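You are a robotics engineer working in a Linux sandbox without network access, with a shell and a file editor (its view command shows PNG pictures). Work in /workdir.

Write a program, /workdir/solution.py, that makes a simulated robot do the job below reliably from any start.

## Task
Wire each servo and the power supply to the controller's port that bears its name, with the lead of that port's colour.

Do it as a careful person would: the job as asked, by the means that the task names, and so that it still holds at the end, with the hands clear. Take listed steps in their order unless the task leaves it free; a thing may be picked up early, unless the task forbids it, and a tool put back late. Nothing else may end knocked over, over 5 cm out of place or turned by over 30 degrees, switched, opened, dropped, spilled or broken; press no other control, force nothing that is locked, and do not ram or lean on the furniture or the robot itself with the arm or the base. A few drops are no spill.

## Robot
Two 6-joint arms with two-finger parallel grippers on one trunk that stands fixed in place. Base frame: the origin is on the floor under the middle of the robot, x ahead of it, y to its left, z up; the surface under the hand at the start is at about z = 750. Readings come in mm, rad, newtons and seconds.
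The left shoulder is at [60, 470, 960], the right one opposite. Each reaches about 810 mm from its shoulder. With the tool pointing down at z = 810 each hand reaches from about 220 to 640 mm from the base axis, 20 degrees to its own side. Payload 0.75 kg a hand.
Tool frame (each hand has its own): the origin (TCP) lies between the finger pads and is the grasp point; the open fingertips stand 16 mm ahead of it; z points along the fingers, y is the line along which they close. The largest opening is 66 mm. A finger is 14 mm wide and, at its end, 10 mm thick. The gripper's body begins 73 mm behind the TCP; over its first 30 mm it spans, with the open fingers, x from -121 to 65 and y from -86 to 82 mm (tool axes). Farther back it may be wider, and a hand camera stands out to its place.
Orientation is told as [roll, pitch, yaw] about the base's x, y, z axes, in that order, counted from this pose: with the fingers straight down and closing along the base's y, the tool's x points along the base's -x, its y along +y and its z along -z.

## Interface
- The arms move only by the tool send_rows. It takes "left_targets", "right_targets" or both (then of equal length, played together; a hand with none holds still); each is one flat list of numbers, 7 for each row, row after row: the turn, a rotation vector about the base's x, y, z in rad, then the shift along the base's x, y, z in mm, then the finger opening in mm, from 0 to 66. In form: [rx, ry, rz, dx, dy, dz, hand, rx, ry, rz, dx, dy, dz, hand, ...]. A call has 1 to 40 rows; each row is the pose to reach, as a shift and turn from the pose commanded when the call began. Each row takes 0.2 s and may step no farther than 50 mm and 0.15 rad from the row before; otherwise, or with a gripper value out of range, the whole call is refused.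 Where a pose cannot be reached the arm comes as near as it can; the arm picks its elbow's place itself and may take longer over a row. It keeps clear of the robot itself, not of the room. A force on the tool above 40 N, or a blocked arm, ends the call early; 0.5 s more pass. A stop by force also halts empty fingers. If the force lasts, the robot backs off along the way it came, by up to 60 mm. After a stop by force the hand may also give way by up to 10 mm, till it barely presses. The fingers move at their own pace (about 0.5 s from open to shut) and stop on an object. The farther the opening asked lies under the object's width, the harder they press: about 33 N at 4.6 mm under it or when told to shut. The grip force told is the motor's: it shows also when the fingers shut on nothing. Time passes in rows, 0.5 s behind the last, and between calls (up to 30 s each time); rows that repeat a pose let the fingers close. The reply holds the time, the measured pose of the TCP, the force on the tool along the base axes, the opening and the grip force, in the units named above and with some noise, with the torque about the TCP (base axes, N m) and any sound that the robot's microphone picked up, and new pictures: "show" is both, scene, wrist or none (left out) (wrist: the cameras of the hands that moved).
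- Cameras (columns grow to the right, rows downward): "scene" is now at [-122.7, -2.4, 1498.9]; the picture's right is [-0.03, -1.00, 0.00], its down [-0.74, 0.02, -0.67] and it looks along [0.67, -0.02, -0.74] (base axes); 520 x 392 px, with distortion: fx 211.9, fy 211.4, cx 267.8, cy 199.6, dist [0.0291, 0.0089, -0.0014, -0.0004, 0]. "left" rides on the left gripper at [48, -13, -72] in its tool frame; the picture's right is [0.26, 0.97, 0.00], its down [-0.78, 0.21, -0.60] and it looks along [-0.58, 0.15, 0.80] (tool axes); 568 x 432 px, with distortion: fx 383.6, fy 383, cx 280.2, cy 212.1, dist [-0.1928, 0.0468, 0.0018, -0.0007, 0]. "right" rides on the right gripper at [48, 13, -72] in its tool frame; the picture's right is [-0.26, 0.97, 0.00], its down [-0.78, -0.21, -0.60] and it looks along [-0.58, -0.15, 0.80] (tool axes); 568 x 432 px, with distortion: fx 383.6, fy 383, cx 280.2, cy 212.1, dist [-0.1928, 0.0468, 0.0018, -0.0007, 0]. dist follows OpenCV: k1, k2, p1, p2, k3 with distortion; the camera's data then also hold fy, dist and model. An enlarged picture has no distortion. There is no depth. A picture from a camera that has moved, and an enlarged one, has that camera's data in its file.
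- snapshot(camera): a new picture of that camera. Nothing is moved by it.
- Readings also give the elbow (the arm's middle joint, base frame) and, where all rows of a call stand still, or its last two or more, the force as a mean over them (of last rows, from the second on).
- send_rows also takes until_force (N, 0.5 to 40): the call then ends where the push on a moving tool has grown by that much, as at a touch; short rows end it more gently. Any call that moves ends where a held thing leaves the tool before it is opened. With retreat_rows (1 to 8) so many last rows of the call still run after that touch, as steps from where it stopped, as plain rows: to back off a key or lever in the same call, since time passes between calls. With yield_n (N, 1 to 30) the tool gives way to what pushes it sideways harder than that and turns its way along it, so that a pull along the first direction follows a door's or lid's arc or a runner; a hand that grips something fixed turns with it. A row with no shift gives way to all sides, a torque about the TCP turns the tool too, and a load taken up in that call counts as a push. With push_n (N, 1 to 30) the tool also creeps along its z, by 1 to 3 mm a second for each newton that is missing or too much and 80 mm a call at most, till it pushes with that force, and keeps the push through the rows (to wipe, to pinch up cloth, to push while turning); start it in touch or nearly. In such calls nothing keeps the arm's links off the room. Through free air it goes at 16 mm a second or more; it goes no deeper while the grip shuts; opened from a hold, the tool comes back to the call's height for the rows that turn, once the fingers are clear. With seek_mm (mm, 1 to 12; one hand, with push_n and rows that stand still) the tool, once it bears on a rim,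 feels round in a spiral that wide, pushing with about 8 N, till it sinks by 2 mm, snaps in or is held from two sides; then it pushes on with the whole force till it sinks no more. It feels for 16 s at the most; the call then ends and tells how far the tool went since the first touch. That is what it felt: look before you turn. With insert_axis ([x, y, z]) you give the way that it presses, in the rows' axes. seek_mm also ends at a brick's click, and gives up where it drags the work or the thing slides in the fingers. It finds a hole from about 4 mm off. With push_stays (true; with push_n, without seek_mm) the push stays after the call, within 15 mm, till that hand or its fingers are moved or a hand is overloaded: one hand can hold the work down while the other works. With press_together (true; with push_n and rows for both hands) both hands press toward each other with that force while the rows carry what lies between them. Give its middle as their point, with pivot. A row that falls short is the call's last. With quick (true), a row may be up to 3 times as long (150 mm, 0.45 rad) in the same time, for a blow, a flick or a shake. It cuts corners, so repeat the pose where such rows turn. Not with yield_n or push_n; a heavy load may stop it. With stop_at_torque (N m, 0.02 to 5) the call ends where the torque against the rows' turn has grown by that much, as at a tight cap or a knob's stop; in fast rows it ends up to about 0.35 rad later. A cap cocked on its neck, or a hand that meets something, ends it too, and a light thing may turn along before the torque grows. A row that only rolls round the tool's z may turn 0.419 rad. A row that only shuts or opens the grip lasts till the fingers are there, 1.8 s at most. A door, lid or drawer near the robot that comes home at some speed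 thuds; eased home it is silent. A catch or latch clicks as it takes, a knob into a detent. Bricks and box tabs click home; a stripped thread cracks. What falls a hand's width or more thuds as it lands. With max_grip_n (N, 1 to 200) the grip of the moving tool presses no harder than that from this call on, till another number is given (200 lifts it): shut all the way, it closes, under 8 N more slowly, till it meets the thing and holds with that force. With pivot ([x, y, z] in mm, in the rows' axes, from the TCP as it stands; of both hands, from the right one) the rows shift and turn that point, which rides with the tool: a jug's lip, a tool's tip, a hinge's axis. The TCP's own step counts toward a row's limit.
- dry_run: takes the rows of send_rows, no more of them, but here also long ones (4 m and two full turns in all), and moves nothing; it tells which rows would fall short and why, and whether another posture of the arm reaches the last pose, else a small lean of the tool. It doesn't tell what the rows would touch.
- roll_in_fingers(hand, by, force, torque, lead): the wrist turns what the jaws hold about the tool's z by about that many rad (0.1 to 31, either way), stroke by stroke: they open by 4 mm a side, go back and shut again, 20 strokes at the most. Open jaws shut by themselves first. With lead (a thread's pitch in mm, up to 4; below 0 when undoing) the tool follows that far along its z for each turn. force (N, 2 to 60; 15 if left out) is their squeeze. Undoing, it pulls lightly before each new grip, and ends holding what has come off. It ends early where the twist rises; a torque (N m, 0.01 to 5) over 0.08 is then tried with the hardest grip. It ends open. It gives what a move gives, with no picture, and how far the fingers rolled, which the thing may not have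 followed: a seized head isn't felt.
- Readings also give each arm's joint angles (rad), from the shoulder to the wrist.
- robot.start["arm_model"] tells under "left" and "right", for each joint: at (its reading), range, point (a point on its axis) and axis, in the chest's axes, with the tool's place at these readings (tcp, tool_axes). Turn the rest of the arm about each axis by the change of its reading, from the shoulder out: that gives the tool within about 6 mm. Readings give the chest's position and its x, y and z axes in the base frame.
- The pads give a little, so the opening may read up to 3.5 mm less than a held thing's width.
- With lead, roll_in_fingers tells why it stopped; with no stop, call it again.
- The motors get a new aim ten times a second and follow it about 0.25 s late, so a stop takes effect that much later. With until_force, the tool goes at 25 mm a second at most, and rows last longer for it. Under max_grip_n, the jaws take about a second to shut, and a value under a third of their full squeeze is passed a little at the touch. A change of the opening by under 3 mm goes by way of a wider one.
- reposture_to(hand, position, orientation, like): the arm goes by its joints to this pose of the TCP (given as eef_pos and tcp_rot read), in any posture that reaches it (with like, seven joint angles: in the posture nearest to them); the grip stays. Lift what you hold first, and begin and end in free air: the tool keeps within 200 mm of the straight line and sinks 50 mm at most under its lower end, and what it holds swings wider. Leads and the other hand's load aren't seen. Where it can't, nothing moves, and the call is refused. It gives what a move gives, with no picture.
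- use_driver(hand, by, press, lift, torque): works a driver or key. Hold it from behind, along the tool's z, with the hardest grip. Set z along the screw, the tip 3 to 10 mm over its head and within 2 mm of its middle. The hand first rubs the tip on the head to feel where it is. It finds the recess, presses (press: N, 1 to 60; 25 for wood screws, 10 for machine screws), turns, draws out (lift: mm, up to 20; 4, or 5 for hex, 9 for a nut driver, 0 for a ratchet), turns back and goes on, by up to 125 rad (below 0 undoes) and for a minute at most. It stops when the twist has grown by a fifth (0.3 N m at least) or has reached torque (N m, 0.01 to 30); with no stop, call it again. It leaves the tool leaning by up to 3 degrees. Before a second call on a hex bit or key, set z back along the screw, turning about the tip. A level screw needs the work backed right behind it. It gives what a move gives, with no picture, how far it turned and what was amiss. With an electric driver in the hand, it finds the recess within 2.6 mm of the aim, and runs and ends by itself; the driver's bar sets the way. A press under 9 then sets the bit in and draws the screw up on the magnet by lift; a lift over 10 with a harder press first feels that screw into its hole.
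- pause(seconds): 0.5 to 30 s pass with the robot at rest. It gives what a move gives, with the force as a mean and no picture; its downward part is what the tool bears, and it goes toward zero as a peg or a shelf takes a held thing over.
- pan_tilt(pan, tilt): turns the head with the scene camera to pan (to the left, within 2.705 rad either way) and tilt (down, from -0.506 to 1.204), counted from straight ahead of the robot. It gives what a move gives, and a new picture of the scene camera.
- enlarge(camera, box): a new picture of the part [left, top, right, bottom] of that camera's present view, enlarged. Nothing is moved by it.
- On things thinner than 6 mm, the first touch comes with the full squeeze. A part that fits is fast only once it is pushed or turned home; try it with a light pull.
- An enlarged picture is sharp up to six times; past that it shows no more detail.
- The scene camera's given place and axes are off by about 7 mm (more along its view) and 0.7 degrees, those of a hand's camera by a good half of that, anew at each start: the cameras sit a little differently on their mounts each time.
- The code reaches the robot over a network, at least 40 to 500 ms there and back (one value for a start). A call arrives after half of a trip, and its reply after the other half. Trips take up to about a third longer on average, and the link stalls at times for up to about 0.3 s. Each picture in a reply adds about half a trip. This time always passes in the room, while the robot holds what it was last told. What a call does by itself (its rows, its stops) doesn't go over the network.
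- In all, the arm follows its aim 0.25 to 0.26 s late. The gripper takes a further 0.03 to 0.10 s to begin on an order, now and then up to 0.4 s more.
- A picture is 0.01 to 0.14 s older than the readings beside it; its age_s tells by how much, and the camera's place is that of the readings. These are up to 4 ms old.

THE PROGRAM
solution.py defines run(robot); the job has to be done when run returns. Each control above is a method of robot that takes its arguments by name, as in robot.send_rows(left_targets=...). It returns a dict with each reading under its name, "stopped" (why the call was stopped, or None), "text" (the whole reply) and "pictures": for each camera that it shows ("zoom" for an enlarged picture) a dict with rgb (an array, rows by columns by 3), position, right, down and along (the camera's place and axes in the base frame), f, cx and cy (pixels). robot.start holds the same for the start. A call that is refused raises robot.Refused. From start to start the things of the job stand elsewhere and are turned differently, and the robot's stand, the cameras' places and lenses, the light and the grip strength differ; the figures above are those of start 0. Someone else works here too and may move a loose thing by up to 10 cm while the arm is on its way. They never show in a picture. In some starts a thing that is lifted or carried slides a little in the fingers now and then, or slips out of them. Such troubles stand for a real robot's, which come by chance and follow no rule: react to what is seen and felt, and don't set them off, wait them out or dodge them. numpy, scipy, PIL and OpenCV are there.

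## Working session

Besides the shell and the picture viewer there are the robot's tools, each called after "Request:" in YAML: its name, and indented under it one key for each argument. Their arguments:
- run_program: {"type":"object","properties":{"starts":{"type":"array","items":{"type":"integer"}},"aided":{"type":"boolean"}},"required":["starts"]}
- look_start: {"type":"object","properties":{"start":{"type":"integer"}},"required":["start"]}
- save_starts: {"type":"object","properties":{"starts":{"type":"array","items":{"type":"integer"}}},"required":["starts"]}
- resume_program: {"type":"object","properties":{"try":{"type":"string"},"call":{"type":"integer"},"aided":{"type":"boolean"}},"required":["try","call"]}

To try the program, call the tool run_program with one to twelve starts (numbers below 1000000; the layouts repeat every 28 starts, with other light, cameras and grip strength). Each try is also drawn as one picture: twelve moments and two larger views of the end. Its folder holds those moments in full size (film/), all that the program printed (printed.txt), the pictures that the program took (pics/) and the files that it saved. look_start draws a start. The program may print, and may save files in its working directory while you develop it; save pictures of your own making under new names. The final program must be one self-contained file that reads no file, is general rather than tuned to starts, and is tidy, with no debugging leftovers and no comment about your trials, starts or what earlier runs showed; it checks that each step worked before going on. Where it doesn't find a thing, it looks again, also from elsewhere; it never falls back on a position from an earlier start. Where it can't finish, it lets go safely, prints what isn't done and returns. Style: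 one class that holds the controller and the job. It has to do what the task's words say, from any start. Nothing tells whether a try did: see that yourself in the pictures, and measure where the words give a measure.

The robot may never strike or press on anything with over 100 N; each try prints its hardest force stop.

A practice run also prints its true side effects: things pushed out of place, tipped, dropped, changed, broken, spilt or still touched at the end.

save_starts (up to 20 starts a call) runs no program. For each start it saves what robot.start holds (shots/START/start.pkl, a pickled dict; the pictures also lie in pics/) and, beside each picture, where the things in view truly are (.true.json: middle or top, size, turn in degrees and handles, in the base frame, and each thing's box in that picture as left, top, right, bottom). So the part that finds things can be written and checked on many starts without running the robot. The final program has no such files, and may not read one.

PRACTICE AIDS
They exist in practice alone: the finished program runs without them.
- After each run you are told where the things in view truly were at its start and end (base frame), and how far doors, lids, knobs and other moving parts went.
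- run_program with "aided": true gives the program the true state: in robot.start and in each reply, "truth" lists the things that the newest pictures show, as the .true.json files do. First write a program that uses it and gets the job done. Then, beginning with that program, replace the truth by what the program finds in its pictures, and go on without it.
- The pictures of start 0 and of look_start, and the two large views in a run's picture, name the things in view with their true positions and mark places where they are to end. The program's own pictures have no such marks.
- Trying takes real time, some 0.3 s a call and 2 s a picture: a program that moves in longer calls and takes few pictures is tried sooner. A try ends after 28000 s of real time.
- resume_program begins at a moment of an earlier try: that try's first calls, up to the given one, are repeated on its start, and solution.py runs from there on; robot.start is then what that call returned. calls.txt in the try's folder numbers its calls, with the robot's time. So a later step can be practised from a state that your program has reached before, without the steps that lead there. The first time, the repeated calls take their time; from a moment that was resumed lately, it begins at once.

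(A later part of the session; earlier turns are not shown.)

```bash
cd /workdir; cat dev/p3_arm.py
```

```text
from p2_scene import *  # dev


# The arms. Their readings are off the true pose by an error that depends on the posture; it is
# learnt, as a Gaussian process, from pictures of the rail.

def arm_lines(shoulder, tool):
    """A point on each joint's axis and the axis itself, for a tool pose reached with the elbow up."""
    wrist = tool[:3, 3] - WRIST_LENGTH * tool[:3, 2]
    span = wrist - shoulder
    across, fold = unit(np.cross(Z, span)), min(1.0, np.linalg.norm(span) / ARM_LENGTH)
    forearm = fold * unit(span) + np.sqrt(1 - fold ** 2) * np.cross(across, unit(span))
    return (np.array([shoulder, shoulder, wrist - ARM_LENGTH / 2 * forearm, wrist, wrist, wrist]),
            np.array([Z, across, across, forearm, unit(np.cross(forearm, tool[:3, 2])), tool[:3, 2]]))


def stretch(shoulder, tool):
    """Up to 0 while an arm is well bent, 1 where it is nearly straight."""
    return (np.linalg.norm(tool[:3, 3] - WRIST_LENGTH * tool[:3, 2] - shoulder, axis=-1) - 545) / 42


def strain(shoulder, tool):
    """0 for a tool pose that an arm reaches with ease, over 1 for one that it should not try."""
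    _, across, _, forearm, hinge, fingers = arm_lines(shoulder, tool)[1]
    bend = np.arccos(forearm @ fingers)
    swing = np.arctan2(-tool[0, 1], tool[1, 1]) - np.arctan2(-across[0], across[1])
    roll = np.arctan2(-hinge @ tool[:3, 0], hinge @ tool[:3, 1])
    roll = swing + (roll - swing + np.pi) % (2 * np.pi) - np.pi
    return max(0.0, stretch(shoulder, tool), (0.65 - bend) / 0.3, (bend - 1.85) / 0.2, (abs(roll) - 2.6) / 0.3,
               (np.arccos(np.clip(hinge @ across, -1, 1)) - 1.7) / 0.4)


def posture_of(shoulder, tool):
    """A posture's place among others, and the tool's twists from likely joint offsets, sag and misplacements."""
    tcp, (points, axes) = tool[:3, 3], arm_lines(shoulder, tool)
    joints = np.r_[axes.T, np.cross(axes, tcp - points).T] * np.radians(1.5)
    levers = np.cross(axes, tcp - 100 * tool[:3, 2] - points)[:, 2] / [400, 400, 300, 100, 100, 100]
    rail = np.block([[np.eye(3), np.zeros((3, 3))], [np.cross(np.eye(3), tcp).T, np.eye(3)]])
    camera = np.kron(np.eye(2), tool[:3, :3])
    causes = np.c_[joints, joints * levers, rail * spread((0.3, 0.3, 0.5), (8, 10, 2)), camera * spread(0.4, 3)]
    return Record(place=np.r_[tcp / 250, tool[:3, :3].ravel()], causes=causes)


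def kinship(first, second):
    """The covariance of the errors in two lists of postures."""
    apart = np.array([a.place for a in first])[:, None] - np.array([b.place for b in second])
    return (np.vstack([a.causes for a in first]) @ np.vstack([b.causes for b in second]).T
            + np.kron(np.exp(-(apart ** 2).sum(-1)), np.diag(spread(0.3, 1.0) ** 2)))


def expected_error(posture, lessons):
    """The error in a posture and its standard deviation; lessons are postures with a measured error."""
    own = kinship([posture], [posture])
    if not lessons:
        return np.zeros(6), np.sqrt(np.diag(own))
    link = kinship(lessons, [posture])
    gain = np.linalg.solve(kinship(lessons, lessons) + block_diag(*(lesson.noise for lesson in lessons)), link).T
    return gain @ np.concatenate([lesson.error for lesson in lessons]), np.sqrt(np.diag(own - gain @ link))


# Grips.

def gripping(pitch, lean=0.0, skew=0.0, along=2.0):
    """The tool's pose in a plug's frame. Angles are in degrees; with pitch the fingers point toward the nose."""
    rotation = Rotation.from_euler("ZXY", (skew, lean, -pitch), degrees=True).as_matrix() @ TOOL_DOWN
    return pose(rotation, turn(np.radians(skew) * Z) @ (along, 0, -3.2) - TIP_Z * rotation[:, 2])


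@cache
def grips(pitches):
    """Ways to take a plug. A skewed grip turns the plug as it shuts; a high one stays above other cables."""
    result = []
    placings = [(0, along) for along in (1, -3, -7, 6)] + [(skew, 0) for skew in (15, -15, 30, -30)]
    ways = list(product((0, 8, -8), placings)) + [(lean, (0, 1)) for lean in (16, -16)]
    for pitch, (lean, (skew, along)), high in product(pitches, ways, (False, True)):
        angle = np.radians(abs(skew))
        result.append(Record(pose=gripping(pitch, lean, skew, along), settled=gripping(pitch, 0, 0, along),
                             floor=CABLE_THICKNESS + 0.5 if high else 0.8,
                             opening=(2 * BODY[1] + 14 * np.sin(angle)) / np.cos(angle) + 9,
                             par=(pitch, lean, skew, along, high),  # dev
                             cost=abs(pitch - 18) / 40 + abs(lean) / 14 + (skew / 35) ** 2 + abs(skew) / 100
                             + abs(along - 1) / 15 + 0.8 * high))
    return result


@cache
def pinches():
    """Ways to take a piece of cable."""
    return [Record(pose=shifted(gripping(pitch, 0, skew, 0), -3 * Z), floor=-0.4, opening=18 + abs(skew) / 4,
                   par=(pitch, 0, skew, "pinch"),  # dev
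                   cost=abs(pitch) / 40 + (skew / 50) ** 2)
            for pitch, skew in product((0, 15, -15, 30), (0, 25, -25, 50, -50))]


def tool_for(place, grip):
    """The tool's pose for a grip on a thing, raised if need be to keep the hand above the grip's floor."""
    tool = place @ grip.pose
    return shifted(tool, max(0.0, grip.floor - carry(tool, hand_points(round(grip.opening)))[:, 2].min()) * Z)


def pointing_left(x, y):
    """The pose of a plug that lies on the table with its nose to the left."""
    return pose(turn(np.pi / 2 * Z), (x, y, BODY[2]))


def on_its_side(plug):
    return abs(plug[2, 1]) > abs(plug[2, 2])


def upright(plug, tilt=1.0):
    """A plug's pose, rolled so that z is its most upward axis, with a share of its tilt if that is marked."""
    level = pose(turn(heading(plug) * Z), plug[:3, 3])
    twist = twist_between(level, rolled(plug, -np.pi / 2 * round(roll_of(plug) / (np.pi / 2))))
    return nudged(level, tilt * twist) if np.linalg.norm(twist[:3]) > np.radians(7) else level


def squared(plug, opening):
    """A plug's pose in the tool's frame once the fingers have shut on two of its sides; the opening tells which."""
    nose, least = unit(plug[:3, 0] * (1, 0, 1)), np.pi / 2 * (opening < NARROW_GRIP)
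    flat = pose(np.c_[nose, Y, np.cross(nose, Y)], plug[:3, 3] * (1, 0, 1))
    return rolled(flat, least + np.pi * round((held_roll(plug) - least) / np.pi))


def held_roll(plug):
    """The roll of a plug, given in the tool's frame, while the fingers shut along a level line."""
    return np.arctan2(-plug[1, 2], plug[1, 1])


def fitting_roll(plug, socket):
    """The roll nearest to that of a held plug with which it goes into a socket."""
    return held_roll(plug) if socket.round else np.pi * round(held_roll(plug) / np.pi)


def drawn_back(tool, distance):
    return shifted(tool, -distance * tool[:3, 2])


def emptied(sockets, socket):
    """The sockets as they are without the plug in one of them."""
    return [changed(other, taken=False) if other is socket else other for other in sockets]


def obstacles(sockets):
    """The low and high corners of the rail's plate, what stands on it, and the plugs in the sockets."""
    ends = [socket.y for socket in sockets]
    boxes = [((PLATE_X, min(ends) - 65, 0), (RAIL_DEPTH, max(ends) + 65, PLATE_Z))]
    for socket in sockets:
        half = 52 if socket.pale else 29
        boxes.append(((0, socket.y - half, 0), (RAIL_DEPTH, socket.y + half, TOP_Z)))
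        if not (socket.port or socket.pale):
            boxes.append(((HORN_X, socket.y - 16, 0), (RAIL_DEPTH, socket.y + 16, HORN_Z)))
        if socket.taken:
            boxes.append(((-60, socket.y - BODY[1], SOCKET_Z - 8), (0, socket.y + BODY[1], SOCKET_Z + BODY[2])))
    return np.array(boxes).transpose(1, 0, 2)


def clearance(tool, opening, boxes):
    """How far the hand stays from the boxes."""
    points = carry(tool, hand_points(round(opening)))
    points = points[(points[:, 2] < HORN_Z + 10) & (points[:, 0] > -70), None]
    boxes = boxes[:, (boxes[0, :, 1] < tool[1, 3] + 130) & (boxes[1, :, 1] > tool[1, 3] - 130)]
    return np.sqrt(((points - np.clip(points, *boxes)) ** 2).sum(-1).min(initial=100.0))


def crowding(tool, grip, points):
    """How much of the leads is where the fingers come down and shut; raised cable counts for more."""
    x, y, z = carry(inverse(tool), points).T
    behind, slack = np.maximum(TIP_Z - z, 0), 1.5 + points[:, 2] / 6
    met = ((np.abs(x) < TIP_HALF_WIDTH + 0.3 * behind + slack) & (np.abs(y) < grip.opening / 2 + 0.47 * behind + slack)
           & (points[:, 2] + CABLE_THICKNESS / 2 > grip.floor))
    return (points[met, 2] + 8).sum() / 80


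def exposure(spots, points):
    """How badly a plug would lie at each spot: near cables, near the rail or near the table's edges."""
    near = np.exp(-((spots[:, None, :2] - points[:, :2]) ** 2).sum(-1) / 26 ** 2) @ (points[:, 2] + 6) / 300
    return (near + np.interp(spots[:, 0], (-300, TABLE_FRONT + 45, -130, -75, 100), (25, 1, 0, 0, 15))
            + np.maximum(0, TABLE_RIGHT + 95 - spots[:, 1]) / 15)


def brink(x):
    """The risk that a lead slides off the table when its cable reaches forward to x."""
    return np.interp(x - TABLE_FRONT, (-85, 0, 30, 55), (25, 5, 1, 0))


def pulls(plug, piece, points):
    """Ways along the table to draw a plug by a piece of its cable, and the cost of each."""
    bearings = heading(piece) + np.radians(np.arange(90, 271, 15))
    directions = np.c_[np.cos(bearings), np.sin(bearings), np.zeros_like(bearings)]
    ways = np.concatenate([directions * length for length in (35, 55, 80, 110, 150)])
    tail, lengths = (plug[:3, 3] - piece[:3, 3]) * (1, 1, 0), np.linalg.norm(ways, axis=1)
    spots = piece[:3, 3] + ways + unit(tail - ways) * np.linalg.norm(tail)
    raised = points[points[:, 2] > piece[2, 3] + 7, :2] - piece[:2, 3]
    nearest = np.clip(ways[:, :2] @ raised.T / lengths[:, None] ** 2, 0, 1)[..., None] * ways[:, None, :2]
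    in_the_way = (np.linalg.norm(nearest - raised, axis=-1) < 20).sum(1) / 2
    idle = np.maximum(0, 30 - np.linalg.norm(spots - plug[:3, 3], axis=1)) / 8
    return ways, exposure(spots, points) + brink(piece[0, 3] + ways[:, 0]) + in_the_way + lengths / 150 + idle


# Routes: places that a held plug passes between two others.

def turned_to(place, bearing, position):
    return pose(turn((bearing - heading(place)) * Z) @ place[:3, :3], position)


def direct_route(start, end):
    """Back from the rail, then turning on the first third of the way."""
    first = shifted(start, (min(0, -75 - start[0, 3]), 0, end[2, 3] - start[2, 3]))
    last = shifted(end, (start[1, 3] - end[1, 3]) * 2 / 3 * Y)
    return [first, turned_to(first, (heading(first) + heading(last)) / 2, (first[:3, 3] + last[:3, 3]) / 2), last]


def towing_route(start, end, lane):
    """Nose first along the lane in which the lead lay, turning last, so that the lead keeps off its neighbours."""
    way, x = end[1, 3] - start[1, 3], np.clip(lane[0, 3], TABLE_FRONT + 40, -60)
    return [turned_to(start, heading(lane), (x, start[1, 3] + np.sign(way) * gone, TOW_Z))
            for gone in np.linspace(15, abs(way) - 95, int(abs(way) / 60))]


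def hoisting_route(start, end, roll):
    """Toward the left at a height where the lead's other plug trails on its nose, so that it neither swings nor
    catches on other cables, then down. The hand leans back where it is high, to reach there."""
    def place(position, lean, bearing=np.pi / 2):
        return rolled(pose(turn(-np.radians(lean) * Y) @ turn(bearing * Z), position), roll)

    x, y, goal = np.clip(start[0, 3], TABLE_FRONT + 65, -80), start[1, 3], end[:3, 3]
    up = [place((x, y - 15, SAFE_Z), 10, heading(start) / 3 + np.pi / 3)]
    along = [place((goal[0], top, HOIST_Z), 38) for top in np.arange(y - 120, max(y - 100, goal[1] - PAY_OUT - 40), 40)]
    down = [place(goal + (0, -share * PAY_OUT, (HOIST_Z - goal[2]) * np.sin(share * np.pi / 2)), 30 * share ** 2)
            for share in (1, 0.75, 0.5, 0.3, 0.12) if goal[1] - share * PAY_OUT > y - 100]
    return up + along + down
```

```bash
cd /workdir; cat dev/p1_geometry.py
```

```text
"""Wire the servos and the power supply to the controller's ports of the same names.

All lengths are in mm and all poses are 4 x 4 matrices. The work is done in the rail's frame: its
origin is on the table under the middle of the controller's front, x points into the sockets, y to
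the left and z up. A plug's frame is in the middle of its body, with x toward its nose.
"""
from functools import cache
from itertools import combinations, groupby, permutations, product
from types import SimpleNamespace as Record

import cv2
import numpy as np
from scipy.linalg import block_diag
from scipy.ndimage import gaussian_filter1d, maximum_filter1d
from scipy.spatial import ConvexHull, KDTree
from scipy.spatial.transform import Rotation

HANDS = {"left": 1, "right": -1}
HUES = {"red": 358.0, "yellow": 47.0, "green": 135.0, "blue": 222.0}
HUE_WIDTHS = {"red": 23.0, "yellow": 23.0, "green": 35.0, "blue": 35.0}
X, Y, Z = np.eye(3)
TOOL_DOWN = np.diag([-1.0, 1.0, -1.0])
TABLE_Z = 750.0

# The parts.
PORT_PITCH = 42.0
PORT_LABEL, DEVICE_LABEL, LABEL_HEIGHT = 39.25, 46.25, 15.35
SOCKET_Z, LABEL_Z, TOP_Z, HORN_Z = 46.2, 70.4, 84.3, 98.0
TOP_LABEL_X, PLATE_X, PLATE_Z, HORN_X, RAIL_DEPTH = 10.7, -7.0, 9.0, 18.0, 75.0
SLOT_RIM, ROUND_RIM, ROUND_HOLE = (5.43, 3.32), 3.55, 3.2
BODY, BODY_ROUNDING = np.array([15.0, 8.0, 6.5]), 2.3
NOSE, SLEEVE, SLEEVE_RADIUS, SEATED_X = 8.5, 10.0, 3.95, -14.6
CABLE_LENGTH, CABLE_THICKNESS, DROOP_LENGTH = 425.0, 4.5, 165.0
LEAD_LENGTH = CABLE_LENGTH + 2 * (BODY[0] + SLEEVE)
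ROLLS = (0, 90, 30, -30, 60, -60)

# The arm, and the hand in the tool's frame.
ARM_LENGTH, WRIST_LENGTH = 606.0, 199.8
CAMERA_MOUNT = np.array([48.2, -12.7, -72.6])
TIP_Z, TIP_HALF_WIDTH, NARROW_GRIP = 16.0, 4.84, 13.4

# The work space.
TABLE_XS, TABLE_YS = np.arange(-320.0, 70), np.arange(-500.0, 960)
TABLE_FRONT, TABLE_RIGHT = -215.0, -385.0
BERTHS, PAY_OUT = ((-95.0, 825.0), (-145.0, 865.0), (-55.0, 905.0)), 370.0
CARRY_Z, TOW_Z, SAFE_Z, HOIST_Z, HOVER = 78.0, 100.0, 145.0, 405.0, 58.0
RESTS = {"left": (260, 800, TABLE_Z + 260), "right": (300, -460, TABLE_Z + 260)}
BASE_FRONT, BASE_TOP = 170.0, 840.0
PLUG_PITCHES, MOVE_PITCHES, MOST_LEAN = (13, 18, 23, 28, 33), (-12, 0, 11, 22, 33), np.radians(48)
TOUCH_FORCE, MOST_ROWS, MOST_STEPS = 8.0, 40, 40


def unit(v):
    return v / np.linalg.norm(v, axis=-1, keepdims=True)


def turn(vector):
    return Rotation.from_rotvec(vector).as_matrix()


def pose(rotation=None, position=(0, 0, 0)):
    result = np.eye(4)
    result[:3, :3] = np.eye(3) if rotation is None else rotation
    result[:3, 3] = position
    return result


def inverse(frame):
    return pose(frame[:3, :3].T, -frame[:3, :3].T @ frame[:3, 3])


def carry(frame, points):
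    """Points given in a frame, or in each of a stack of frames, as seen from outside it."""
    origin = frame[:3, 3] if frame.ndim == 2 else frame[:, None, :3, 3]
    return np.asarray(points) @ frame[..., :3, :3].swapaxes(-1, -2) + origin


def shifted(frame, shift):
    return pose(frame[:3, :3], frame[:3, 3] + shift)


def nudged(frame, twist):
    """A frame turned about its origin by twist[:3] and shifted by twist[3:], in outer axes."""
    return pose(turn(twist[:3]) @ frame[:3, :3], frame[:3, 3] + twist[3:])


def twist_between(start, end):
    rotation = Rotation.from_matrix(end[:3, :3] @ start[:3, :3].T).as_rotvec()
    return np.r_[rotation, end[:3, 3] - start[:3, 3]]


def heading(frame):
    return np.arctan2(frame[1, 0], frame[0, 0])


def roll_of(frame):
    return np.arctan2(frame[2, 1], frame[2, 2])


def rolled(frame, angle):
    return frame @ pose(turn(angle * X))


def spread(degrees, millimetres):
    """Standard deviations of a twist."""
    return np.r_[np.radians(np.broadcast_to(degrees, 3)), np.broadcast_to(millimetres, 3)]


def exceeds(twist, degrees, millimetres):
    return (np.abs(twist) > spread(degrees, millimetres)).any()


def changed(record, **changes):
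    return Record(**{**vars(record), **changes})


def easing(count):
    """A column of shares of a move that comes to rest very gently, as the joints then stop in the same place."""
    time = np.arange(1, count + 1)[:, None] / count
    return 1 - (1 - time) ** 3 * (1 + 3 * time)


def path_through(poses):
    """Poses at most 25 mm and 5 degrees apart on the straight ways from each of these to the next."""
    path = []
    for start, end in zip(poses, poses[1:]):
        twist = twist_between(start, end)
        count = int(max(np.linalg.norm(twist[:3]) / np.radians(5), np.linalg.norm(twist[3:]) / 25)) + 1
        path += [nudged(start, twist * (k + 1) / count) for k in range(count)]
    return path


def box_corners(low, high):
    return np.array(list(product(*zip(low, high))), float)


def hidden(eye, points, solids):
    """Which points lie behind one of the convex solids, each given by its corners."""
    result = np.zeros(len(points), bool)
    for corners in solids:
        planes = ConvexHull(corners).equations
        outside = planes[:, :3] @ eye + planes[:, 3]
        rate = (points - eye) @ planes[:, :3].T
        crossing = -outside / np.where(np.abs(rate) < 1e-9, 1e-9, rate)
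        enter = np.where(rate < 0, crossing, 0).max(1)
        leave = np.where(rate >= 0, crossing, 1).min(1)
        result |= enter < leave
    return result


def finger_solids(opening, margin=0.0):
    """The corners of both fingers in the tool's frame."""
    corners = []
    for z, front, back, inner, outer in ((TIP_Z, -TIP_HALF_WIDTH, TIP_HALF_WIDTH, 0, 2.6),
                                         (-42, -26, 26, 5.5, 30), (-58, -32, 26, 7, 31)):
        corners += product((front - margin, back + margin),
                           (opening / 2 + inner - margin, opening / 2 + outer + margin), [z + margin])
    return [np.array(corners) * [1, side, 1] for side in (1, -1)]


@cache
def hand_points(opening):
    """Points on the outline of the fingers, their slide and the camera, in the tool's frame."""
    solids = finger_solids(opening) + [box_corners((-34, -86, -103), (30, 86, -73)),
                                       box_corners((33, -28, -90), (66, 28, -60)),
                                       box_corners((-124, -25, -150), (-70, 25, -100))]
    share = np.linspace(0, 1, 9)[:, None, None, None]
    return np.unique(np.concatenate([(s[:, None] * share + s[None] * (1 - share)).reshape(-1, 3)
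                                     for s in solids]).round(1), axis=0)


# Pictures. A view holds a white-balanced picture, its lens and the camera's pose.

def make_view(picture):
    rgb = picture["rgb"].astype(np.float32)
    sample = rgb[::3, ::3].reshape(-1, 3)
    sample = sample[(sample.max(1) < 250) & (sample.min(1) > 35) & (sample.min(1) > 0.55 * sample.max(1))]
    if len(sample) > 50:
        rgb = np.minimum(rgb / np.median(sample / sample.mean(1, keepdims=True), axis=0), 255)
        rgb[picture["rgb"].min(2) > 235] = 255
    axes = Rotation.from_matrix(np.array([picture["right"], picture["down"], picture["along"]]).T)
    return Record(rgb=rgb.astype(np.float32), pose=pose(axes.as_matrix(), picture["position"]),
                  focal=np.array([picture["f"], picture.get("fy", picture["f"])]),
                  centre=np.array([picture["cx"], picture["cy"]]),
                  dist=np.array(picture.get("dist", np.zeros(5)), float))


def project(view, points):
    """Pixels of points; those behind the camera or far to its side come out as -1000."""
    x, y, depth = np.tensordot(view.pose[:3, :3], np.asarray(points) - view.pose[:3, 3], (0, -1))
    x, y = x / np.maximum(depth, 1e-3), y / np.maximum(depth, 1e-3)
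    r2 = x * x + y * y
    if view.dist.any():
        k1, k2, p1, p2, k3 = view.dist
        radial = 1 + r2 * (k1 + r2 * (k2 + r2 * k3))
        x, y = x * radial + 2 * p1 * x * y + p2 * (r2 + 2 * x * x), y * radial + p1 * (r2 + 2 * y * y) + 2 * p2 * x * y
    return np.stack([np.where(r2 < 3, bent * focal + centre, -1000.0)
                     for bent, focal, centre in zip((x, y), view.focal, view.centre)], -1)


def in_picture(view, pixels, border=0):
    size = np.array(view.rgb.shape[1::-1]) - 1
    return ((pixels >= border) & (pixels <= size - border)).all(-1)


def sample(image, pixels, smooth=cv2.INTER_LINEAR):
    """Values of an image at a two-dimensional array of pixels."""
    return cv2.remap(image, pixels.astype(np.float32), None, smooth, borderMode=cv2.BORDER_REPLICATE)


def mosaic(views, points):
    """The colours at a grid of points, each from the view that has it most in its middle."""
    result = np.zeros(points.shape, np.float32)
    best = np.full(points.shape[:2], 1.0)
    for view in views:
        pixels = project(view, points)
        off_middle = np.abs(pixels / (np.array(view.rgb.shape[1::-1]) - 1) * 2 - 1).max(-1)
        better = off_middle < best
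        result[better], best[better] = sample(view.rgb, pixels, cv2.INTER_CUBIC)[better], off_middle[better]
    return np.clip(result, 0, 255)


def grid(first, second, axes=(X, Y), origin=(0, 0, 0)):
    return np.asarray(origin) + first[:, None, None] * axes[0] + second[None, :, None] * axes[1]


def colour_masks(rgb):
    hue, saturation, value = cv2.split(cv2.cvtColor(rgb, cv2.COLOR_RGB2HSV))
    vivid = (saturation > 0.33) & (saturation * value > 32)
    return {name: vivid & (np.abs((hue - HUES[name] + 180) % 360 - 180) < HUE_WIDTHS[name]) for name in HUES}


def tint(colour):
    """Weights of the three channels that respond to a colour and not to grey."""
    rgb = cv2.cvtColor(np.float32([[[HUES[colour], 1, 1]]]), cv2.COLOR_HSV2RGB)[0, 0]
    return unit(rgb - rgb.mean())


GREY = np.ones(3) / np.sqrt(3)


# Outlines. A row holds a point of an edge, its direction, the way to its brighter side, the
# weights of the channels in which it is brighter, and 1 if it is a thin bright line instead.

def edge(start, end, inward, weights, spacing=2.0, line=0):
    start, end = np.asarray(start, float), np.asarray(end, float)
    count = max(3, int(np.linalg.norm(end - start) / spacing))
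    points = start + np.linspace(0.1, 0.9, count)[:, None] * (end - start)
    return np.c_[points, np.tile(np.r_[unit(end - start), inward, weights, line], (count, 1))]


def rectangle(middle, half_u, half_v, weights, spacing=2.0, line=0):
    return np.vstack([edge(middle + u - v, middle + u + v, -unit(u), weights, spacing, line)
                      for u, v in ((half_u, half_v), (-half_u, half_v), (half_v, half_u), (-half_v, half_u))])


def socket_outline(socket):
    middle = np.array([0, socket.y, SOCKET_Z])
    if not socket.round:
        return rectangle(middle, SLOT_RIM[0] * Y, SLOT_RIM[1] * Z, GREY, 0.8, not socket.pale)
    angles = np.linspace(0, 2 * np.pi, 28, endpoint=False)[:, None]
    outward = np.cos(angles) * Y + np.sin(angles) * Z
    radius = ROUND_HOLE if socket.pale else ROUND_RIM
    return np.c_[middle + radius * outward, np.cross(X, outward), outward,
                 np.tile(np.r_[GREY, not socket.pale], (len(angles), 1))]


def label_outline(socket, with_top=True):
    half_width = (PORT_LABEL if socket.port else DEVICE_LABEL) / 2 * Y
    weights = tint(socket.colour) if socket.port else GREY
    front = rectangle(np.array([0, socket.y, LABEL_Z]), half_width, LABEL_HEIGHT / 2 * Z, weights)
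    top = rectangle(np.array([TOP_LABEL_X, socket.y, TOP_Z]), half_width, LABEL_HEIGHT / 2 * X, weights)
    return np.vstack([front, top]) if with_top else front


def finger_outline(opening):
    rows = []
    for side in (1, -1):
        mirror, gap = np.array([1, side, 1]), opening / 2 * Y
        for start, end, inward, spacing in (
                ((TIP_HALF_WIDTH, 0.08, TIP_Z), (-TIP_HALF_WIDTH, 0.08, TIP_Z), Y, 0.8),
                ((-TIP_HALF_WIDTH, 0.08, TIP_Z), (-17.68, 3.65, -20), Y, 2.5),
                ((TIP_HALF_WIDTH, 2.55, TIP_Z), (10.42, 13.22, -10), unit(-X - 0.3 * Y), 2.0)):
            rows.append(edge((start + gap) * mirror, (end + gap) * mirror, inward * mirror, -GREY, spacing))
    return np.vstack(rows)


def sleeve_outline(eye, colour):
    """The arcs in which a plug's dark sleeve meets its body and its cable, as seen from behind."""
    rows = []
    for x, radius, side in ((-BODY[0], SLEEVE_RADIUS, 1), (-BODY[0] - SLEEVE, CABLE_THICKNESS / 2, -1)):
        angles = np.arctan2(eye[2], eye[1]) + np.linspace(-1.3, 1.3, round(4 * radius))[:, None]
        outward = np.cos(angles) * Y + np.sin(angles) * Z
        points, along = x * X + radius * outward, np.cross(X, outward)
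        across = side * unit(np.cross(along, points - eye))
        rows.append(np.c_[points, along, across, np.tile(np.r_[tint(colour), 0], (len(angles), 1))])
    return np.vstack(rows)


def plug_outline(eye, colour):
    """The contour of a plug as seen from a point of its own frame."""
    core, rows = BODY - BODY_ROUNDING, []
    for along, (a, b) in enumerate(((1, 2), (0, 2), (0, 1))):
        for sign_a, sign_b in product((1, -1), repeat=2):
            if (sign_a * eye[a] > BODY[a]) != (sign_b * eye[b] > BODY[b]):
                middle, half = np.zeros(3), np.eye(3)[along] * core[along]
                middle[[a, b]] = sign_a * core[a], sign_b * core[b]
                outward = unit(np.cross(half, middle - eye))
                outward *= np.sign(outward @ middle)
                middle += BODY_ROUNDING * outward
                rows.append(edge(middle - half, middle + half, -outward, tint(colour), 1.0))
    rows = np.vstack(rows)
    sleeve = box_corners((-BODY[0] - SLEEVE - 20, -4.5, -4.5), (-BODY[0], 4.5, 4.5))
    rows = rows[~hidden(eye, rows[:, :3], [sleeve])]
    return np.vstack([rows, sleeve_outline(eye, colour)]) if eye[0] < -BODY[0] - SLEEVE else rows


def contrast(view, outline, frames, width):
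    """How well an outline, at each of the frames, parts the bright from the dark."""
    points = outline[:, :3] + np.array([width, -width])[:, None, None] * outline[:, 6:9]
    pixels = project(view, carry(frames, points[:, None]))
    steps = ((sample(view.rgb, pixels[0]) - sample(view.rgb, pixels[1])) * outline[:, 9:12]).sum(-1)
    return (np.clip(steps, -45, 45) * in_picture(view, pixels).all(0)).mean(1)


def search(view, outline, frame, sigma, width, seed=0):
    """The pose near a frame at which an outline fits best, by sampling ever more narrowly."""
    outline = outline[outline[:, 12] == 0]
    outline = outline[::1 + len(outline) // 250]
    random, mean, covariance = np.random.default_rng(seed), np.zeros(6), np.eye(6)
    pivot = carry(frame, outline[:, :3].mean(0))
    for shrink in np.linspace(1, 0.4, 9):
        draws = random.multivariate_normal(mean, covariance, 1200)
        frames = np.tile(np.eye(4), (len(draws), 1, 1))
        turns = turn(draws[:, :3] * sigma[:3])
        frames[:, :3, :3] = turns @ frame[:3, :3]
        frames[:, :3, 3] = turns @ (frame[:3, 3] - pivot) + pivot + draws[:, 3:] * sigma[3:]
        scores = contrast(view, outline, frames, width * shrink) - 0.08 * (draws ** 2).sum(1)
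        order = np.argsort(-scores)[:30]
        mean, covariance = draws[order].mean(0), 1.3 * np.cov(draws[order].T) + 1e-3 * np.eye(6)
    return frames[order[0]]


def measure_edges(view, outline, frame, reach):
    """Where the picture has an outline's edges, looking up to reach mm to either side of them."""
    points = carry(frame, outline[:, :3])
    pixels = project(view, points)
    along = project(view, points + 0.1 * outline[:, 3:6] @ frame[:3, :3].T) - pixels
    along /= np.linalg.norm(along, axis=1, keepdims=True) + 1e-9
    normal = along[:, ::-1] * [-1, 1]
    scale = 10 * ((project(view, points + 0.1 * outline[:, 6:9] @ frame[:3, :3].T) - pixels) * normal).sum(1)
    normal, scale = normal * np.sign(scale)[:, None], np.abs(scale)
    line = outline[:, 12] > 0
    usable = in_picture(view, pixels, 4) & (scale > np.where(line, 1.0, 0.4))
    if not usable.any():
        return None
    pixel_scale = np.median(scale[usable])
    blur = max(0.7, 0.15 * pixel_scale)
    span = max(2.0, reach * pixel_scale)
    offsets = np.arange(-span - 4 * blur, span + 4 * blur, blur / 3)
    strip = pixels[:, None] + offsets[None, :, None] * normal[:, None]
    colours = sum(sample(view.rgb, strip + k * blur * along[:, None], cv2.INTER_CUBIC) for k in (-1.5, 0, 1.5))
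    profile = (colours * outline[:, None, 9:12]).sum(-1) / 3
    response = np.where(line[:, None], -50 * gaussian_filter1d(profile, 5, order=2, truncate=7),
                        7.5 * gaussian_filter1d(profile, 3, order=1))
    peaks = (response == maximum_filter1d(response, 5)) & (np.abs(offsets) <= span)
    rows = np.arange(len(outline))
    ranked = peaks * response * np.exp(-(offsets / span) ** 2)
    at = np.clip(ranked.argmax(1), 1, len(offsets) - 2)
    before, peak, after = (response[rows, at + k] for k in (-1, 0, 1))
    offset = offsets[at] + blur / 6 * (before - after) / np.minimum(before - 2 * peak + after, -1e-6)
    found = usable & peaks[rows, at] & (peak > 9)
    return Record(points=outline[found, :3], pixels=(pixels + offset[:, None] * normal)[found],
                  normal=normal[found], scale=pixel_scale, usable=usable.sum())


def fit(views, outline_of, frame, sigma, reach, guess=None):
    """Refine a thing's pose on its edges; outline_of(view, pose) gives those that can be seen.

    The pose is expected within sigma of the frame. The result holds the pose, the information
    that the pictures give on it, and the number and share of the edge points that agree with it.
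    """
    prior, current = np.diag(sigma ** -2.0), frame if guess is None else guess
    result = Record(pose=current, information=np.zeros((6, 6)), count=0, share=0.0)
    probes = np.diag(spread(0.01, 0.01))
    for reach in reach * np.array([1, 0.8, 0.55, 0.35, 0.25, 0.25]):
        seen = [(view, measure_edges(view, outline, current, max(reach, 0.6)))
                for view in views if len(outline := outline_of(view, current))]
        seen = [(view, edges) for view, edges in seen if edges and len(edges.points)]
        if not seen:
            return result

        def misses(trial):
            return np.concatenate([((project(view, carry(trial, edges.points)) - edges.pixels) * edges.normal).sum(1)
                                   for view, edges in seen])

        scale = np.concatenate([np.full(len(edges.points), edges.scale) for _, edges in seen])
        noise = np.maximum(0.5, 0.15 * scale)
        tolerance = np.maximum(noise, 0.3 * reach * scale)
        miss = misses(current)
        slopes = np.array([(misses(nudged(current, probe)) - miss) / probe.sum() for probe in probes]).T
        offset, step = twist_between(frame, current), np.zeros(6)
        for _ in range(8):
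            agreement = 1 / (1 + ((miss + slopes @ step) / tolerance) ** 2) ** 2
            weights = agreement / (2 * noise) ** 2
            information = slopes.T @ (slopes * weights[:, None])
            step = -np.linalg.solve(information + prior, slopes.T @ (weights * miss) + prior @ offset)
        current = nudged(current, step)
        count = int((np.abs(miss + slopes @ step) < 2 * noise).sum())
        result = Record(pose=current, information=information, count=count,
                        share=count / sum(edges.usable for _, edges in seen))
    return result
```

```bash
cd /workdir; cat dev/p2_scene.py; cat tools/sum.py; cat tools/edit.py; ls tries 2>/dev/null | tail -3; ls
```

```text
from p1_geometry import *  # dev
from devlog import log, show  # dev


# Finding the parts in pictures.

def find_controller(views):
    """The rail's pose in the base frame and the controller's ports, by their two rows of coloured labels."""
    step, best = 1.5, (0.35, None, None)
    xs, ys = np.arange(280, 740, step), np.arange(-450, 450, step)
    places = (np.arange(len(HUES)) - 1.5) * PORT_PITCH
    for yaw in np.radians(np.arange(-24, 25, 4)):
        table = pose(turn(yaw * Z), TABLE_Z * Z)
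        rows = [colour_masks(mosaic(views, carry(table, grid(xs, ys, origin=origin))))
                for origin in ((TOP_LABEL_X, 0, TOP_Z), (0, 0, LABEL_Z))]
        cover = {colour: cv2.blur(sum(np.float32(row[colour]) for row in rows) / 2, (27, 9)) for colour in HUES}
        for order in permutations(HUES):
            score = sum(np.roll(cover[colour], -round(y / step), 1) for colour, y in zip(order, places)) / len(HUES)
            i, j = np.unravel_index(score.argmax(), score.shape)
            if score[i, j] > best[0]:
                best = score[i, j], table @ pose(None, (xs[i], ys[j], 0)), order
    if best[1] is None:
        return None, []
    return best[1], [Record(y=y, colour=colour, port=True, round=False, pale=False, taken=False, short=None)
                     for colour, y in zip(best[2], places)]


def find_devices(views, ports):
    """For each port the socket of the device that bears its name, by matching the lettering of the labels."""
    step = 0.4
    ys, origin = np.arange(-480, 480, step), np.array([TOP_LABEL_X, 0, TOP_Z])
    band = mosaic(views, grid(np.arange(-12, 12, step), ys, origin=origin)).mean(-1)
    across, along = np.arange(-6.6, 6.7, step), np.arange(-22, 22.1, step)
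    ys = ys[len(along) // 2:len(ys) - len(along) // 2]
    matches = []
    for port in ports:
        likeness = []
        for tall, wide in product((1.0, 1.08, 1.16), (1.12, 1.18)):
            label = mosaic(views, grid(across / tall, along / wide, origin=origin + port.y * Y))
            paper = np.median(label[[1, 2, -3, -2]].reshape(-1, 3), axis=0)
            ink = np.linalg.norm(label - paper, axis=-1).astype(np.float32)
            likeness.append(cv2.matchTemplate(-band, ink, cv2.TM_CCOEFF_NORMED).max(0))
        matches.append(np.max(likeness, 0) * (np.abs(ys) > 2.6 * PORT_PITCH))
    matches, devices = np.array(matches), []
    for _ in ports:
        name, at = np.unravel_index(matches.argmax(), matches.shape)
        if matches[name, at] < 0.55:
            return []
        face = mosaic(views, grid(np.arange(-18.0, 18), np.arange(22.0, 56), (Y, Z), ys[at] * Y))
        devices.append(Record(y=ys[at], colour=ports[name].colour, port=False, round=False, pale=False,
                              taken=False, short=None, shade=np.median(face)))
        matches[name], matches[:, np.abs(ys - ys[at]) < DEVICE_LABEL] = 0, 0
    supply = max(devices, key=lambda device: device.shade)
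    supply.pale = True
    for socket in devices + ports:
        socket.round = socket.colour == supply.colour
    return devices


def rail_outline(sockets, solids=(), origin=(0, 0, 0)):
    """A function for fit that gives the edges of sockets and labels that the solids leave in sight."""
    def outline_of(view, frame):
        eye = carry(inverse(frame), view.pose[:3, 3]) + origin
        rows = [label_outline(socket, eye[2] - TOP_Z > 0.29 * (TOP_LABEL_X - eye[0])) for socket in sockets]
        rows = np.vstack(rows + [socket_outline(socket) for socket in sockets if not socket.taken])
        rows[:, :3] -= origin
        points = carry(frame, rows[:, :3])
        return rows[in_picture(view, project(view, points)) & ~hidden(view.pose[:3, 3], points, solids)]
    return outline_of


def body_outline(colour, solids=()):
    """A function for fit that gives a plug's contour, less what is behind the solids."""
    def outline_of(view, frame):
        rows = plug_outline(carry(inverse(frame), view.pose[:3, 3]), colour)
        return rows[~hidden(view.pose[:3, 3], carry(frame, rows[:, :3]), solids)]
    return outline_of


def best_view(views, point):
    return min(views, key=lambda view: np.abs(project(view, point) / view.rgb.shape[1::-1] - 0.5).max())


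def socket_pose(socket, short=0.0):
    """The pose of a plug that is so far short of being home."""
    return pose(None, (SEATED_X - short, socket.y, SOCKET_Z))


def track(view, outline_of, frame, sigma, reach, tries=1):
    """Search for a thing near a frame and fit its pose, afresh till it fits well or the tries are used up."""
    outline, fits = outline_of(view, frame), []
    while len(fits) < tries and not any(found.share > 0.85 for found in fits):
        searchable = (outline[:, 12] == 0).sum() > 20
        guess = search(view, outline, frame, sigma, 1.4 * reach, len(fits)) if searchable else frame
        fits.append(fit([view], outline_of, frame, sigma, reach, guess))
    return max(fits, key=lambda found: found.share * found.count)


def track_plug(view, colour, frame, sigma, rolls, solids=()):
    """Fit a plug near a frame, rolling it by each of these degrees until it fits well."""
    best = None
    for roll in np.radians(rolls):
        found = track(view, body_outline(colour, solids), rolled(frame, roll), sigma, 1.5)
        found.share *= found.count > 20
        if best is None or found.share > best.share + 0.05:
            best = found
        if best.share > 0.9:
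            break
    return best


def shortfall(view, socket):
    """How far a plug in a socket is short of being home; None for an empty socket."""
    points = carry(socket_pose(socket), grid(np.linspace(-13, 7, 9), np.linspace(-4, 4, 5), origin=BODY[2] * Z))
    if colour_masks(sample(view.rgb, project(view, points)))[socket.colour].mean() < 0.7:
        return None
    found = track_plug(view, socket.colour, socket_pose(socket, 1.0), spread((2, 1.5, 4), (3, 1.5, 0.2)),
                       ROLLS if socket.round else (0,))
    log("  home", socket.colour, socket.y, found.pose[:3, 3] - socket_pose(socket)[:3, 3], found.count, round(found.share, 2))  # dev
    nose = carry(found.pose, BODY[0] * X) - carry(socket_pose(socket), BODY[0] * X)
    return -nose[0] if found.share > 0.5 and abs(nose[1]) < 3 else None


def make_plug(colour, place, seen=True):
    """A plug. Planning gives it its socket and, if it has to wait, a berth to which it may be hoisted."""
    return Record(colour=colour, pose=place, seen=seen, socket=None, berth=None, hoist=False)


def find_plugs(views, colours, xs, ys):
    """What may be plugs of some colours within a part of the table, the likeliest first; xs and ys step by 1 mm."""
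    masks, plugs = colour_masks(mosaic(views, grid(xs, ys, origin=BODY[2] * Z))), []
    for colour in colours:
        mask = np.float32(masks[colour])
        density = cv2.GaussianBlur(mask, None, 5) * (cv2.blur(mask, (45, 45)) < 0.7)
        for _ in range(12):
            i, j = np.unravel_index(density.argmax(), density.shape)
            if density[i, j] > 0.5:
                middle = np.array([xs[i], ys[j], BODY[2]])
                plugs.append(orient_plug(best_view(views, middle), colour, middle))
                cv2.circle(density, (int(j), int(i)), 26, 0, -1)
    return sorted(plugs, key=lambda plug: -plug.score)


def orient_plug(view, colour, middle):
    """Turn a plug about a place till its body, its dark sleeve and its pale nose match the picture."""
    offsets = np.array([pose(None, offset) for offset in product((-8, -4, 0, 4, 8), (-3, 0, 3), [0])])
    frames = np.concatenate([pose(turn(yaw * Z), middle) @ offsets for yaw in np.radians(np.arange(0, 360, 7.5))])

    def colours(*ranges):
        return sample(view.rgb, project(view, carry(frames, list(product(*ranges)))))

    def coloured(*ranges, covered=0.0):
        masks = colour_masks(colours(*ranges))
        return sum(mask.mean(1) * (1 if name == colour else covered) for name, mask in masks.items())

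    body = coloured(np.linspace(-13, 13, 7), (-5.5, 0, 5.5), (-4, 5), covered=0.6)
    beside = coloured(np.linspace(-12, 12, 7), (-15, 15), [0])
    sleeve, nose = (colours(side * np.linspace(19, 23, 5), (-1, 0, 1), [1]).max(-1).mean(1) for side in (-1, 1))
    cable = coloured(np.linspace(-36, -28, 4), (-2, 0, 2), [-1]) - coloured(np.linspace(20, 30, 4), (-2, 0, 2), [0])
    score = 2 * body - beside + 0.5 * cable + np.minimum(0.7, (nose - sleeve) / np.median(view.rgb[::4, ::4].max(-1)))
    return Record(colour=colour, pose=frames[score.argmax()], score=score.max(), view=view)


def find_leads(views):
    """For each colour the points of the table that its lead hides from the head."""
    points = grid(TABLE_XS[::2], TABLE_YS[::2], origin=CABLE_THICKNESS / 2 * Z)
    return {colour: points[mask] for colour, mask in colour_masks(mosaic(views, points)).items()}


def find_crossings(views):
    """For two leads that cross, the upper and the lower one where they do so farthest left, and how often they
    take turns on top. The upper lead fills a gap in the lower one."""
    masks = colour_masks(mosaic(views, grid(TABLE_XS[TABLE_XS < 10], TABLE_YS, origin=CABLE_THICKNESS * Z)))
    crossings = []
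    for lower, mask in masks.items():
        _, labels, sizes, _ = cv2.connectedComponentsWithStats(np.uint8(mask))
        pieces = [np.argwhere(labels == k) for k in np.flatnonzero(sizes[:, cv2.CC_STAT_AREA] > 40)[1:]]
        for first, second in combinations(pieces, 2):
            gaps, nearest = KDTree(first).query(second)
            bridge = np.linspace(first[nearest[gaps.argmin()]], second[gaps.argmin()], 20).round().astype(int)
            share, upper = max((masks[upper][tuple(bridge.T)].mean(), upper) for upper in masks if upper != lower)
            if gaps.min() < 100 and share > 0.12:
                crossings.append((bridge[10, 1], upper, lower))
    pairs = [(upper, lower) for _, upper, lower in sorted(crossings, reverse=True)]
    turns = ([pair for pair, _ in groupby(pair for pair in pairs if set(pair) == set(both))] for both in pairs)
    return {sequence[0]: len(sequence) for sequence in turns}


def raise_lead(eye, flat, colour, sockets, second=None):
    """Points on a lead. Their height comes from a second view, or else from how a cable droops from a socket."""
    heights = np.arange(CABLE_THICKNESS / 2, 62, 2.5)
    rays = eye + (flat - eye)[:, None] * ((heights - eye[2]) / (heights[0] - eye[2]))[:, None]
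    ends = np.reshape([(SEATED_X - BODY[0] - SLEEVE, socket.y)
                       for socket in sockets if socket.colour == colour and socket.taken], (-1, 2))
    share = np.linalg.norm(rays[:, :, None, :2] - ends, axis=-1).min(-1, initial=DROOP_LENGTH) / DROOP_LENGTH
    cost = np.abs(heights - SOCKET_Z * (1 - share ** 2 * (3 - 2 * share))) / 40
    if second and len(flat):
        pixels, mask = project(second, rays), colour_masks(second.rgb)[colour]
        off = sample(cv2.distanceTransform(np.uint8(~mask), cv2.DIST_L2, 3), pixels)
        covered = hidden(second.pose[:3, 3], rays.reshape(-1, 3), second.fingers).reshape(off.shape)
        unseen = covered | ~in_picture(second, pixels)
        near = np.exp(-((flat[:, None] - flat) ** 2).sum(-1) / 10 ** 2)
        cost += near @ np.where(unseen, 0.6, np.minimum(off / 12, 1.2)) / near.sum(1, keepdims=True)
    points = rays[np.arange(len(rays)), cost.argmin(1)]
    return points[points[:, 0] < 30]


def cable_pieces(plug, points, count):
    """Poses along the cable that leaves a plug's pose, about 10 mm apart and heading toward the plug."""
    place, bearing, pieces = carry(plug, (-BODY[0] - SLEEVE, 0, 0)), heading(plug) + np.pi, []
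    for _ in range(count):
        turns = np.radians(np.arange(-45, 46, 5))
        ways = np.c_[np.cos(bearing + turns), np.sin(bearing + turns)]
        probes = place[:2] + ways[:, None] * np.array([6, 10, 14, 20, 26])[:, None]
        nearness = np.exp(-((probes[:, :, None] - points[:, :2]) ** 2).sum(-1) / 10).sum(-1) @ (1, 1, 1, 0.4, 0.3)
        best = (nearness * np.cos(turns)).argmax()
        if nearness[best] < 0.3:
            break
        bearing, place = bearing + turns[best], np.r_[probes[best, 1], place[2]]
        near = points[np.linalg.norm(points[:, :2] - place[:2], axis=1) < 4]
        if len(near):
            place = near.mean(0)
            pieces.append(pose(turn((bearing + np.pi) * Z), place))
    return pieces
"""sum.py run...: one line per step."""
import sys,glob,re
for run in sys.argv[1:]:
  for d in sorted(glob.glob(f'/workdir/runs/{run}*/')):
    try: L=open(d+'out.txt').read().splitlines()
    except OSError: continue
    print('==',d.split('/')[-2],' '.join(open(d+'printed.txt').read().strip().split('\n')[-2:])[-300:])
    cur=''
    for l in L:
        n=l[:l.find(']')+1]
        if 'STEP' in l:
            if cur: print(cur)
            m=re.match(r'(\[\d+\]) STEP (\w+) (\w+) (\w+) \[(.*?)\] -> (\S+) (\(.*?\)) (\S+) *(\[.*\])?',l)
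            p=[round(float(x)) for x in m[5].split()]
            cur=f"{m[1]} {m[2][:4]} {m[3][0].upper()} {m[4][0]}{p[0]},{p[1]}>{float(m[6]):.0f} {m[7].replace(' ','').replace(',False','').replace('True','hi')} {float(m[8]):.1f}{m[9] or ''}"
        elif '] DO ' in l:
            m=re.match(r'(\[\d+\]) DO (\w+) (\w+) (\w+) \[(.*?)\] -> (\S+) (\(.*?\)) (\S+) *(\[.*\])?',l)
            new=f"{m[2][:4]} {m[3][0].upper()}"; par=m[7].replace(' ','').replace(',False','').replace('True','hi')
            if new not in cur or par not in cur: cur+=f" => {new} {par} {float(m[8]):.1f}{m[9] or ''}"
        elif 'lay down' in l: cur+=' lay'+re.sub(r' +',' ',l[l.index('at [')+3:l.index(' tool')])
        elif 'plug hidden' in l: cur+=' HIDDEN '+l.split()[3]
        elif 'TROUBLE' in l: cur+=f" {n}!!{l.split('TROUBLE')[1]}"
        elif 'closed' in l and not 14<float(l.split()[2])<15.8: cur+=' w='+l.split()[2]
        elif 'pinched' in l: cur+=' w='+l.split()[2]
        elif 'NOTE' in l:
            if 'first touch' in l: cur+=' snap' if 'snap' in l else f' {n}NOSNAP'
            t=re.sub(r'the \w+ tool went since the first touch: \[.*?\]|heard: snap|stopped in row 2 \(\w+ hand\): it sank and bears again, or is held from two sides;|\[[^\]]*\]$|\|','',l.split('NOTE:')[1]).strip()
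            if t: cur+=f' {n}<{t[:70]}>'
        elif ' learn ' in l and l.endswith('False'): cur+=f' {n}nolearn'
        elif 'fingers' in l and float(l.split()[-1])<.75: cur+=f' {n}fingers{l.split()[-1]}'
    print(cur)
P={1:'/workdir/dev/p1_geometry.py',2:'/workdir/dev/p2_scene.py',3:'/workdir/dev/p3_arm.py',4:'/workdir/dev/p4_job.py'}
def sub(k,a,b,every=False):
    s=open(P[k]).read(); n=s.count(a)
    assert n==1 or (every and n),(k,n,a[:80]); open(P[k],'w').write(s.replace(a,b))
dev
dev_v1
dev_v2
dev_v3
dev_v4
dev_v5
dev_v5b
pics
runs
shots
solution.py
start0
tools
view
```

```bash
cd /workdir/tools; cat t30.py; cat t34.py; ls /workdir/runs | tail -14; ls /tmp/*.pkl | head -30; cat /workdir/dev/devlog.py
```

```text
"""Offline see_held on recorded pictures: t30.py run call..."""
from replay import *
import sys,re
from scipy.spatial.transform import Rotation as Ro
run=sys.argv[1]; C=calls(run); w=Wiring(Tape(C))
L=open(glob.glob(f'/workdir/runs/{run}*/out.txt')[0]).read().splitlines()
for hand in HANDS:
    idx=[i for i,c in enumerate(C) if c[0]=='snapshot' and c[1]['camera']==hand][:2]; views=[]
    for i in idx:
        v=changed(make_view(C[i][2]["pictures"][hand]),pose=w.arms[hand].mount); v.opening=C[i-1][2][hand+'_grip_width']; views.append(v)
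    g=search(views[0],finger_outline(views[0].opening),np.eye(4),spread(0.3,4),2.0)
    f=fit(views,lambda v,_:finger_outline(v.opening),np.eye(4),spread(0.3,4),1.5,g); w.arms[hand].mount=inverse(f.pose)@w.arms[hand].mount
for n in map(int,sys.argv[2:]):
    k=[i for i,l in enumerate(L) if l.startswith(f'[{n}]   held')][0]
    prev=[l for l in L[:k] if '  held [' in l or 'closed' in l][-1]; v=[np.array(x.split(),float) for x in re.findall(r'\[([^\]]*)\]',prev)[1:3]]
    colour=[l for l in L[:k] if '] DO ' in l][-1].split()[4]; hand=C[n][1]['camera']
    w.arms[hand].held=Record(colour=colour,pose=pose(TOOL_DOWN@Ro.from_euler('xyz',v[1],degrees=True).as_matrix(),v[0]))
    def look(h):
        x=make_view(C[n][2]['pictures'][h]); x.opening=C[n-1][2][h+'_grip_width']; x.tool=np.eye(4); return x
    w.look=look; LOG.clear(); w.see_held(hand); print(run,n,' | '.join(re.sub(' +',' ',l[6:l.index(' at')]) for l in LOG))
from replay import *
import sys,itertools
for tag in sys.argv[1:]:
    R=sum((pickle.load(open(f'/tmp/res_{tag}_{k}.pkl','rb')) for k in (0,1)),[]); D=[]
    for _,g in itertools.groupby(R,key=lambda r:(r['run'],r['step'])):
        g=list(g)
        for a,b in zip(g[1:],g[2:4]): D.append(np.r_[carry(b['pose'],23*X)-carry(a['pose'],23*X),np.degrees(twist_between(a['pose'],b['pose'])[1])])
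    D=np.abs(D); print(tag,len(R),'stages',np.bincount([len(r['shares']) for r in R]),'none',sum(len(r['shares'])>3 and r['shares'][-1]<=.7 for r in R),'share pct',np.round(100*np.percentile([r['shares'][0] for r in R],(5,15,50))),'jitter x10 50/90/99',10*np.percentile(D,(50,90,99),axis=0)[:,[0,2,3]].ravel())
028_start7304
028_start7306
029_start7308
029_start7309
029_start7313
029_start7316
029_start7317
029_start7318
029_start7320
029_start7322
029_start7323
029_start7325
029_start7327
029_start7329
/tmp/res_new_0.pkl
/tmp/res_new_1.pkl
/tmp/res_old_0.pkl
/tmp/res_old_1.pkl
/tmp/set_021_start7010.pkl
/tmp/set_021_start7012.pkl
/tmp/set_021_start7021.pkl
/tmp/set_028_start7283.pkl
/tmp/set_028_start7286.pkl
/tmp/set_028_start7287.pkl
/tmp/set_028_start7296.pkl
/tmp/set_028_start7304.pkl
/tmp/set_029_start7308.pkl
/tmp/set_029_start7309.pkl
/tmp/set_029_start7313.pkl
/tmp/set_029_start7316.pkl
/tmp/set_029_start7317.pkl
/tmp/set_029_start7318.pkl
/tmp/set_029_start7320.pkl
/tmp/set_029_start7322.pkl
/tmp/set_029_start7323.pkl
/tmp/set_029_start7325.pkl
/tmp/set_029_start7327.pkl
/tmp/set_029_start7329.pkl
import numpy as np, cv2, pickle, os, time
np.set_printoptions(precision=1,suppress=True,linewidth=200)
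S=dict(n=0,calls=0,t0=time.time())
def log(*a):
    a=[round(float(x),2) if isinstance(x,(float,np.floating)) else x for x in a]
    print('[%d]'%S['calls'],*a,file=open('out.txt','a'))
def show(tag,view,pts=None):
    im=(255*(np.clip(view.rgb[...,::-1],0,255)/255)**.8).astype(np.uint8).copy()
    if pts is not None and len(pts):
        from p1_geometry import project
        for u in project(view,pts): cv2.circle(im,(int(u[0]*16),int(u[1]*16)),9,(255,0,255),-1,cv2.LINE_AA,4)
    name='%03d_%d_%s'%(S['calls'],S['n']%10,tag); S['n']+=1
    cv2.putText(im,name,(3,14),0,.5,(0,200,255),2)
    os.makedirs('dbg',exist_ok=True); cv2.imwrite('dbg/'+name+'.jpg',im)
class Recorder:
    """Logs every call, so that a run can be replayed offline."""
    def __init__(s,r):
        s._r=r; s.start=dict(r.start)
        if 'arm_model' not in s.start or len(s.start.get('pictures',{}))<3:
            s.start={**pickle.load(open('/workdir/shots/0/start.pkl','rb')),**r.pause(seconds=.5)}
            s.start['pictures']={c:r.snapshot(camera=c)['pictures'][c] for c in ('scene','left','right')}
        pass; s.Refused=getattr(r,'Refused',Exception); s._f=open('calls.pkl','wb'); pickle.dump(('start',{},s.start),s._f)
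    def __getattr__(s,k):
        def f(**kw):
            r=getattr(s._r,k)(**kw); S['calls']+=1
            pickle.dump((k,kw,r),s._f); s._f.flush(); return r
        return f
def notes(r):
    import re
    return ' | '.join(l for l in r['text'].split('\n') if not re.match(r'(clock|left_|right_|chest|head|left joints|right joints|stops so far)',l)).replace('the commanded pose is now the measured one','')
K=np.array([57.3,57.3,57.3,1,1,1])
def angles(P):
    from scipy.spatial.transform import Rotation
    return np.degrees(Rotation.from_matrix(P[:3,:3]).as_euler('xyz'))

def show_cloud(tag,view,leads):
    from types import SimpleNamespace as R
    from p1_geometry import project
    rgb=view.rgb.copy()
    for P in leads.values():
        for u,z in zip(project(view,P),P[:,2]): cv2.circle(rgb,(int(u[0]),int(u[1])),1,(0,0,0) if z<6 else (255,255,255) if z<20 else (255,0,255),-1)
    show(tag,R(rgb=rgb))
```

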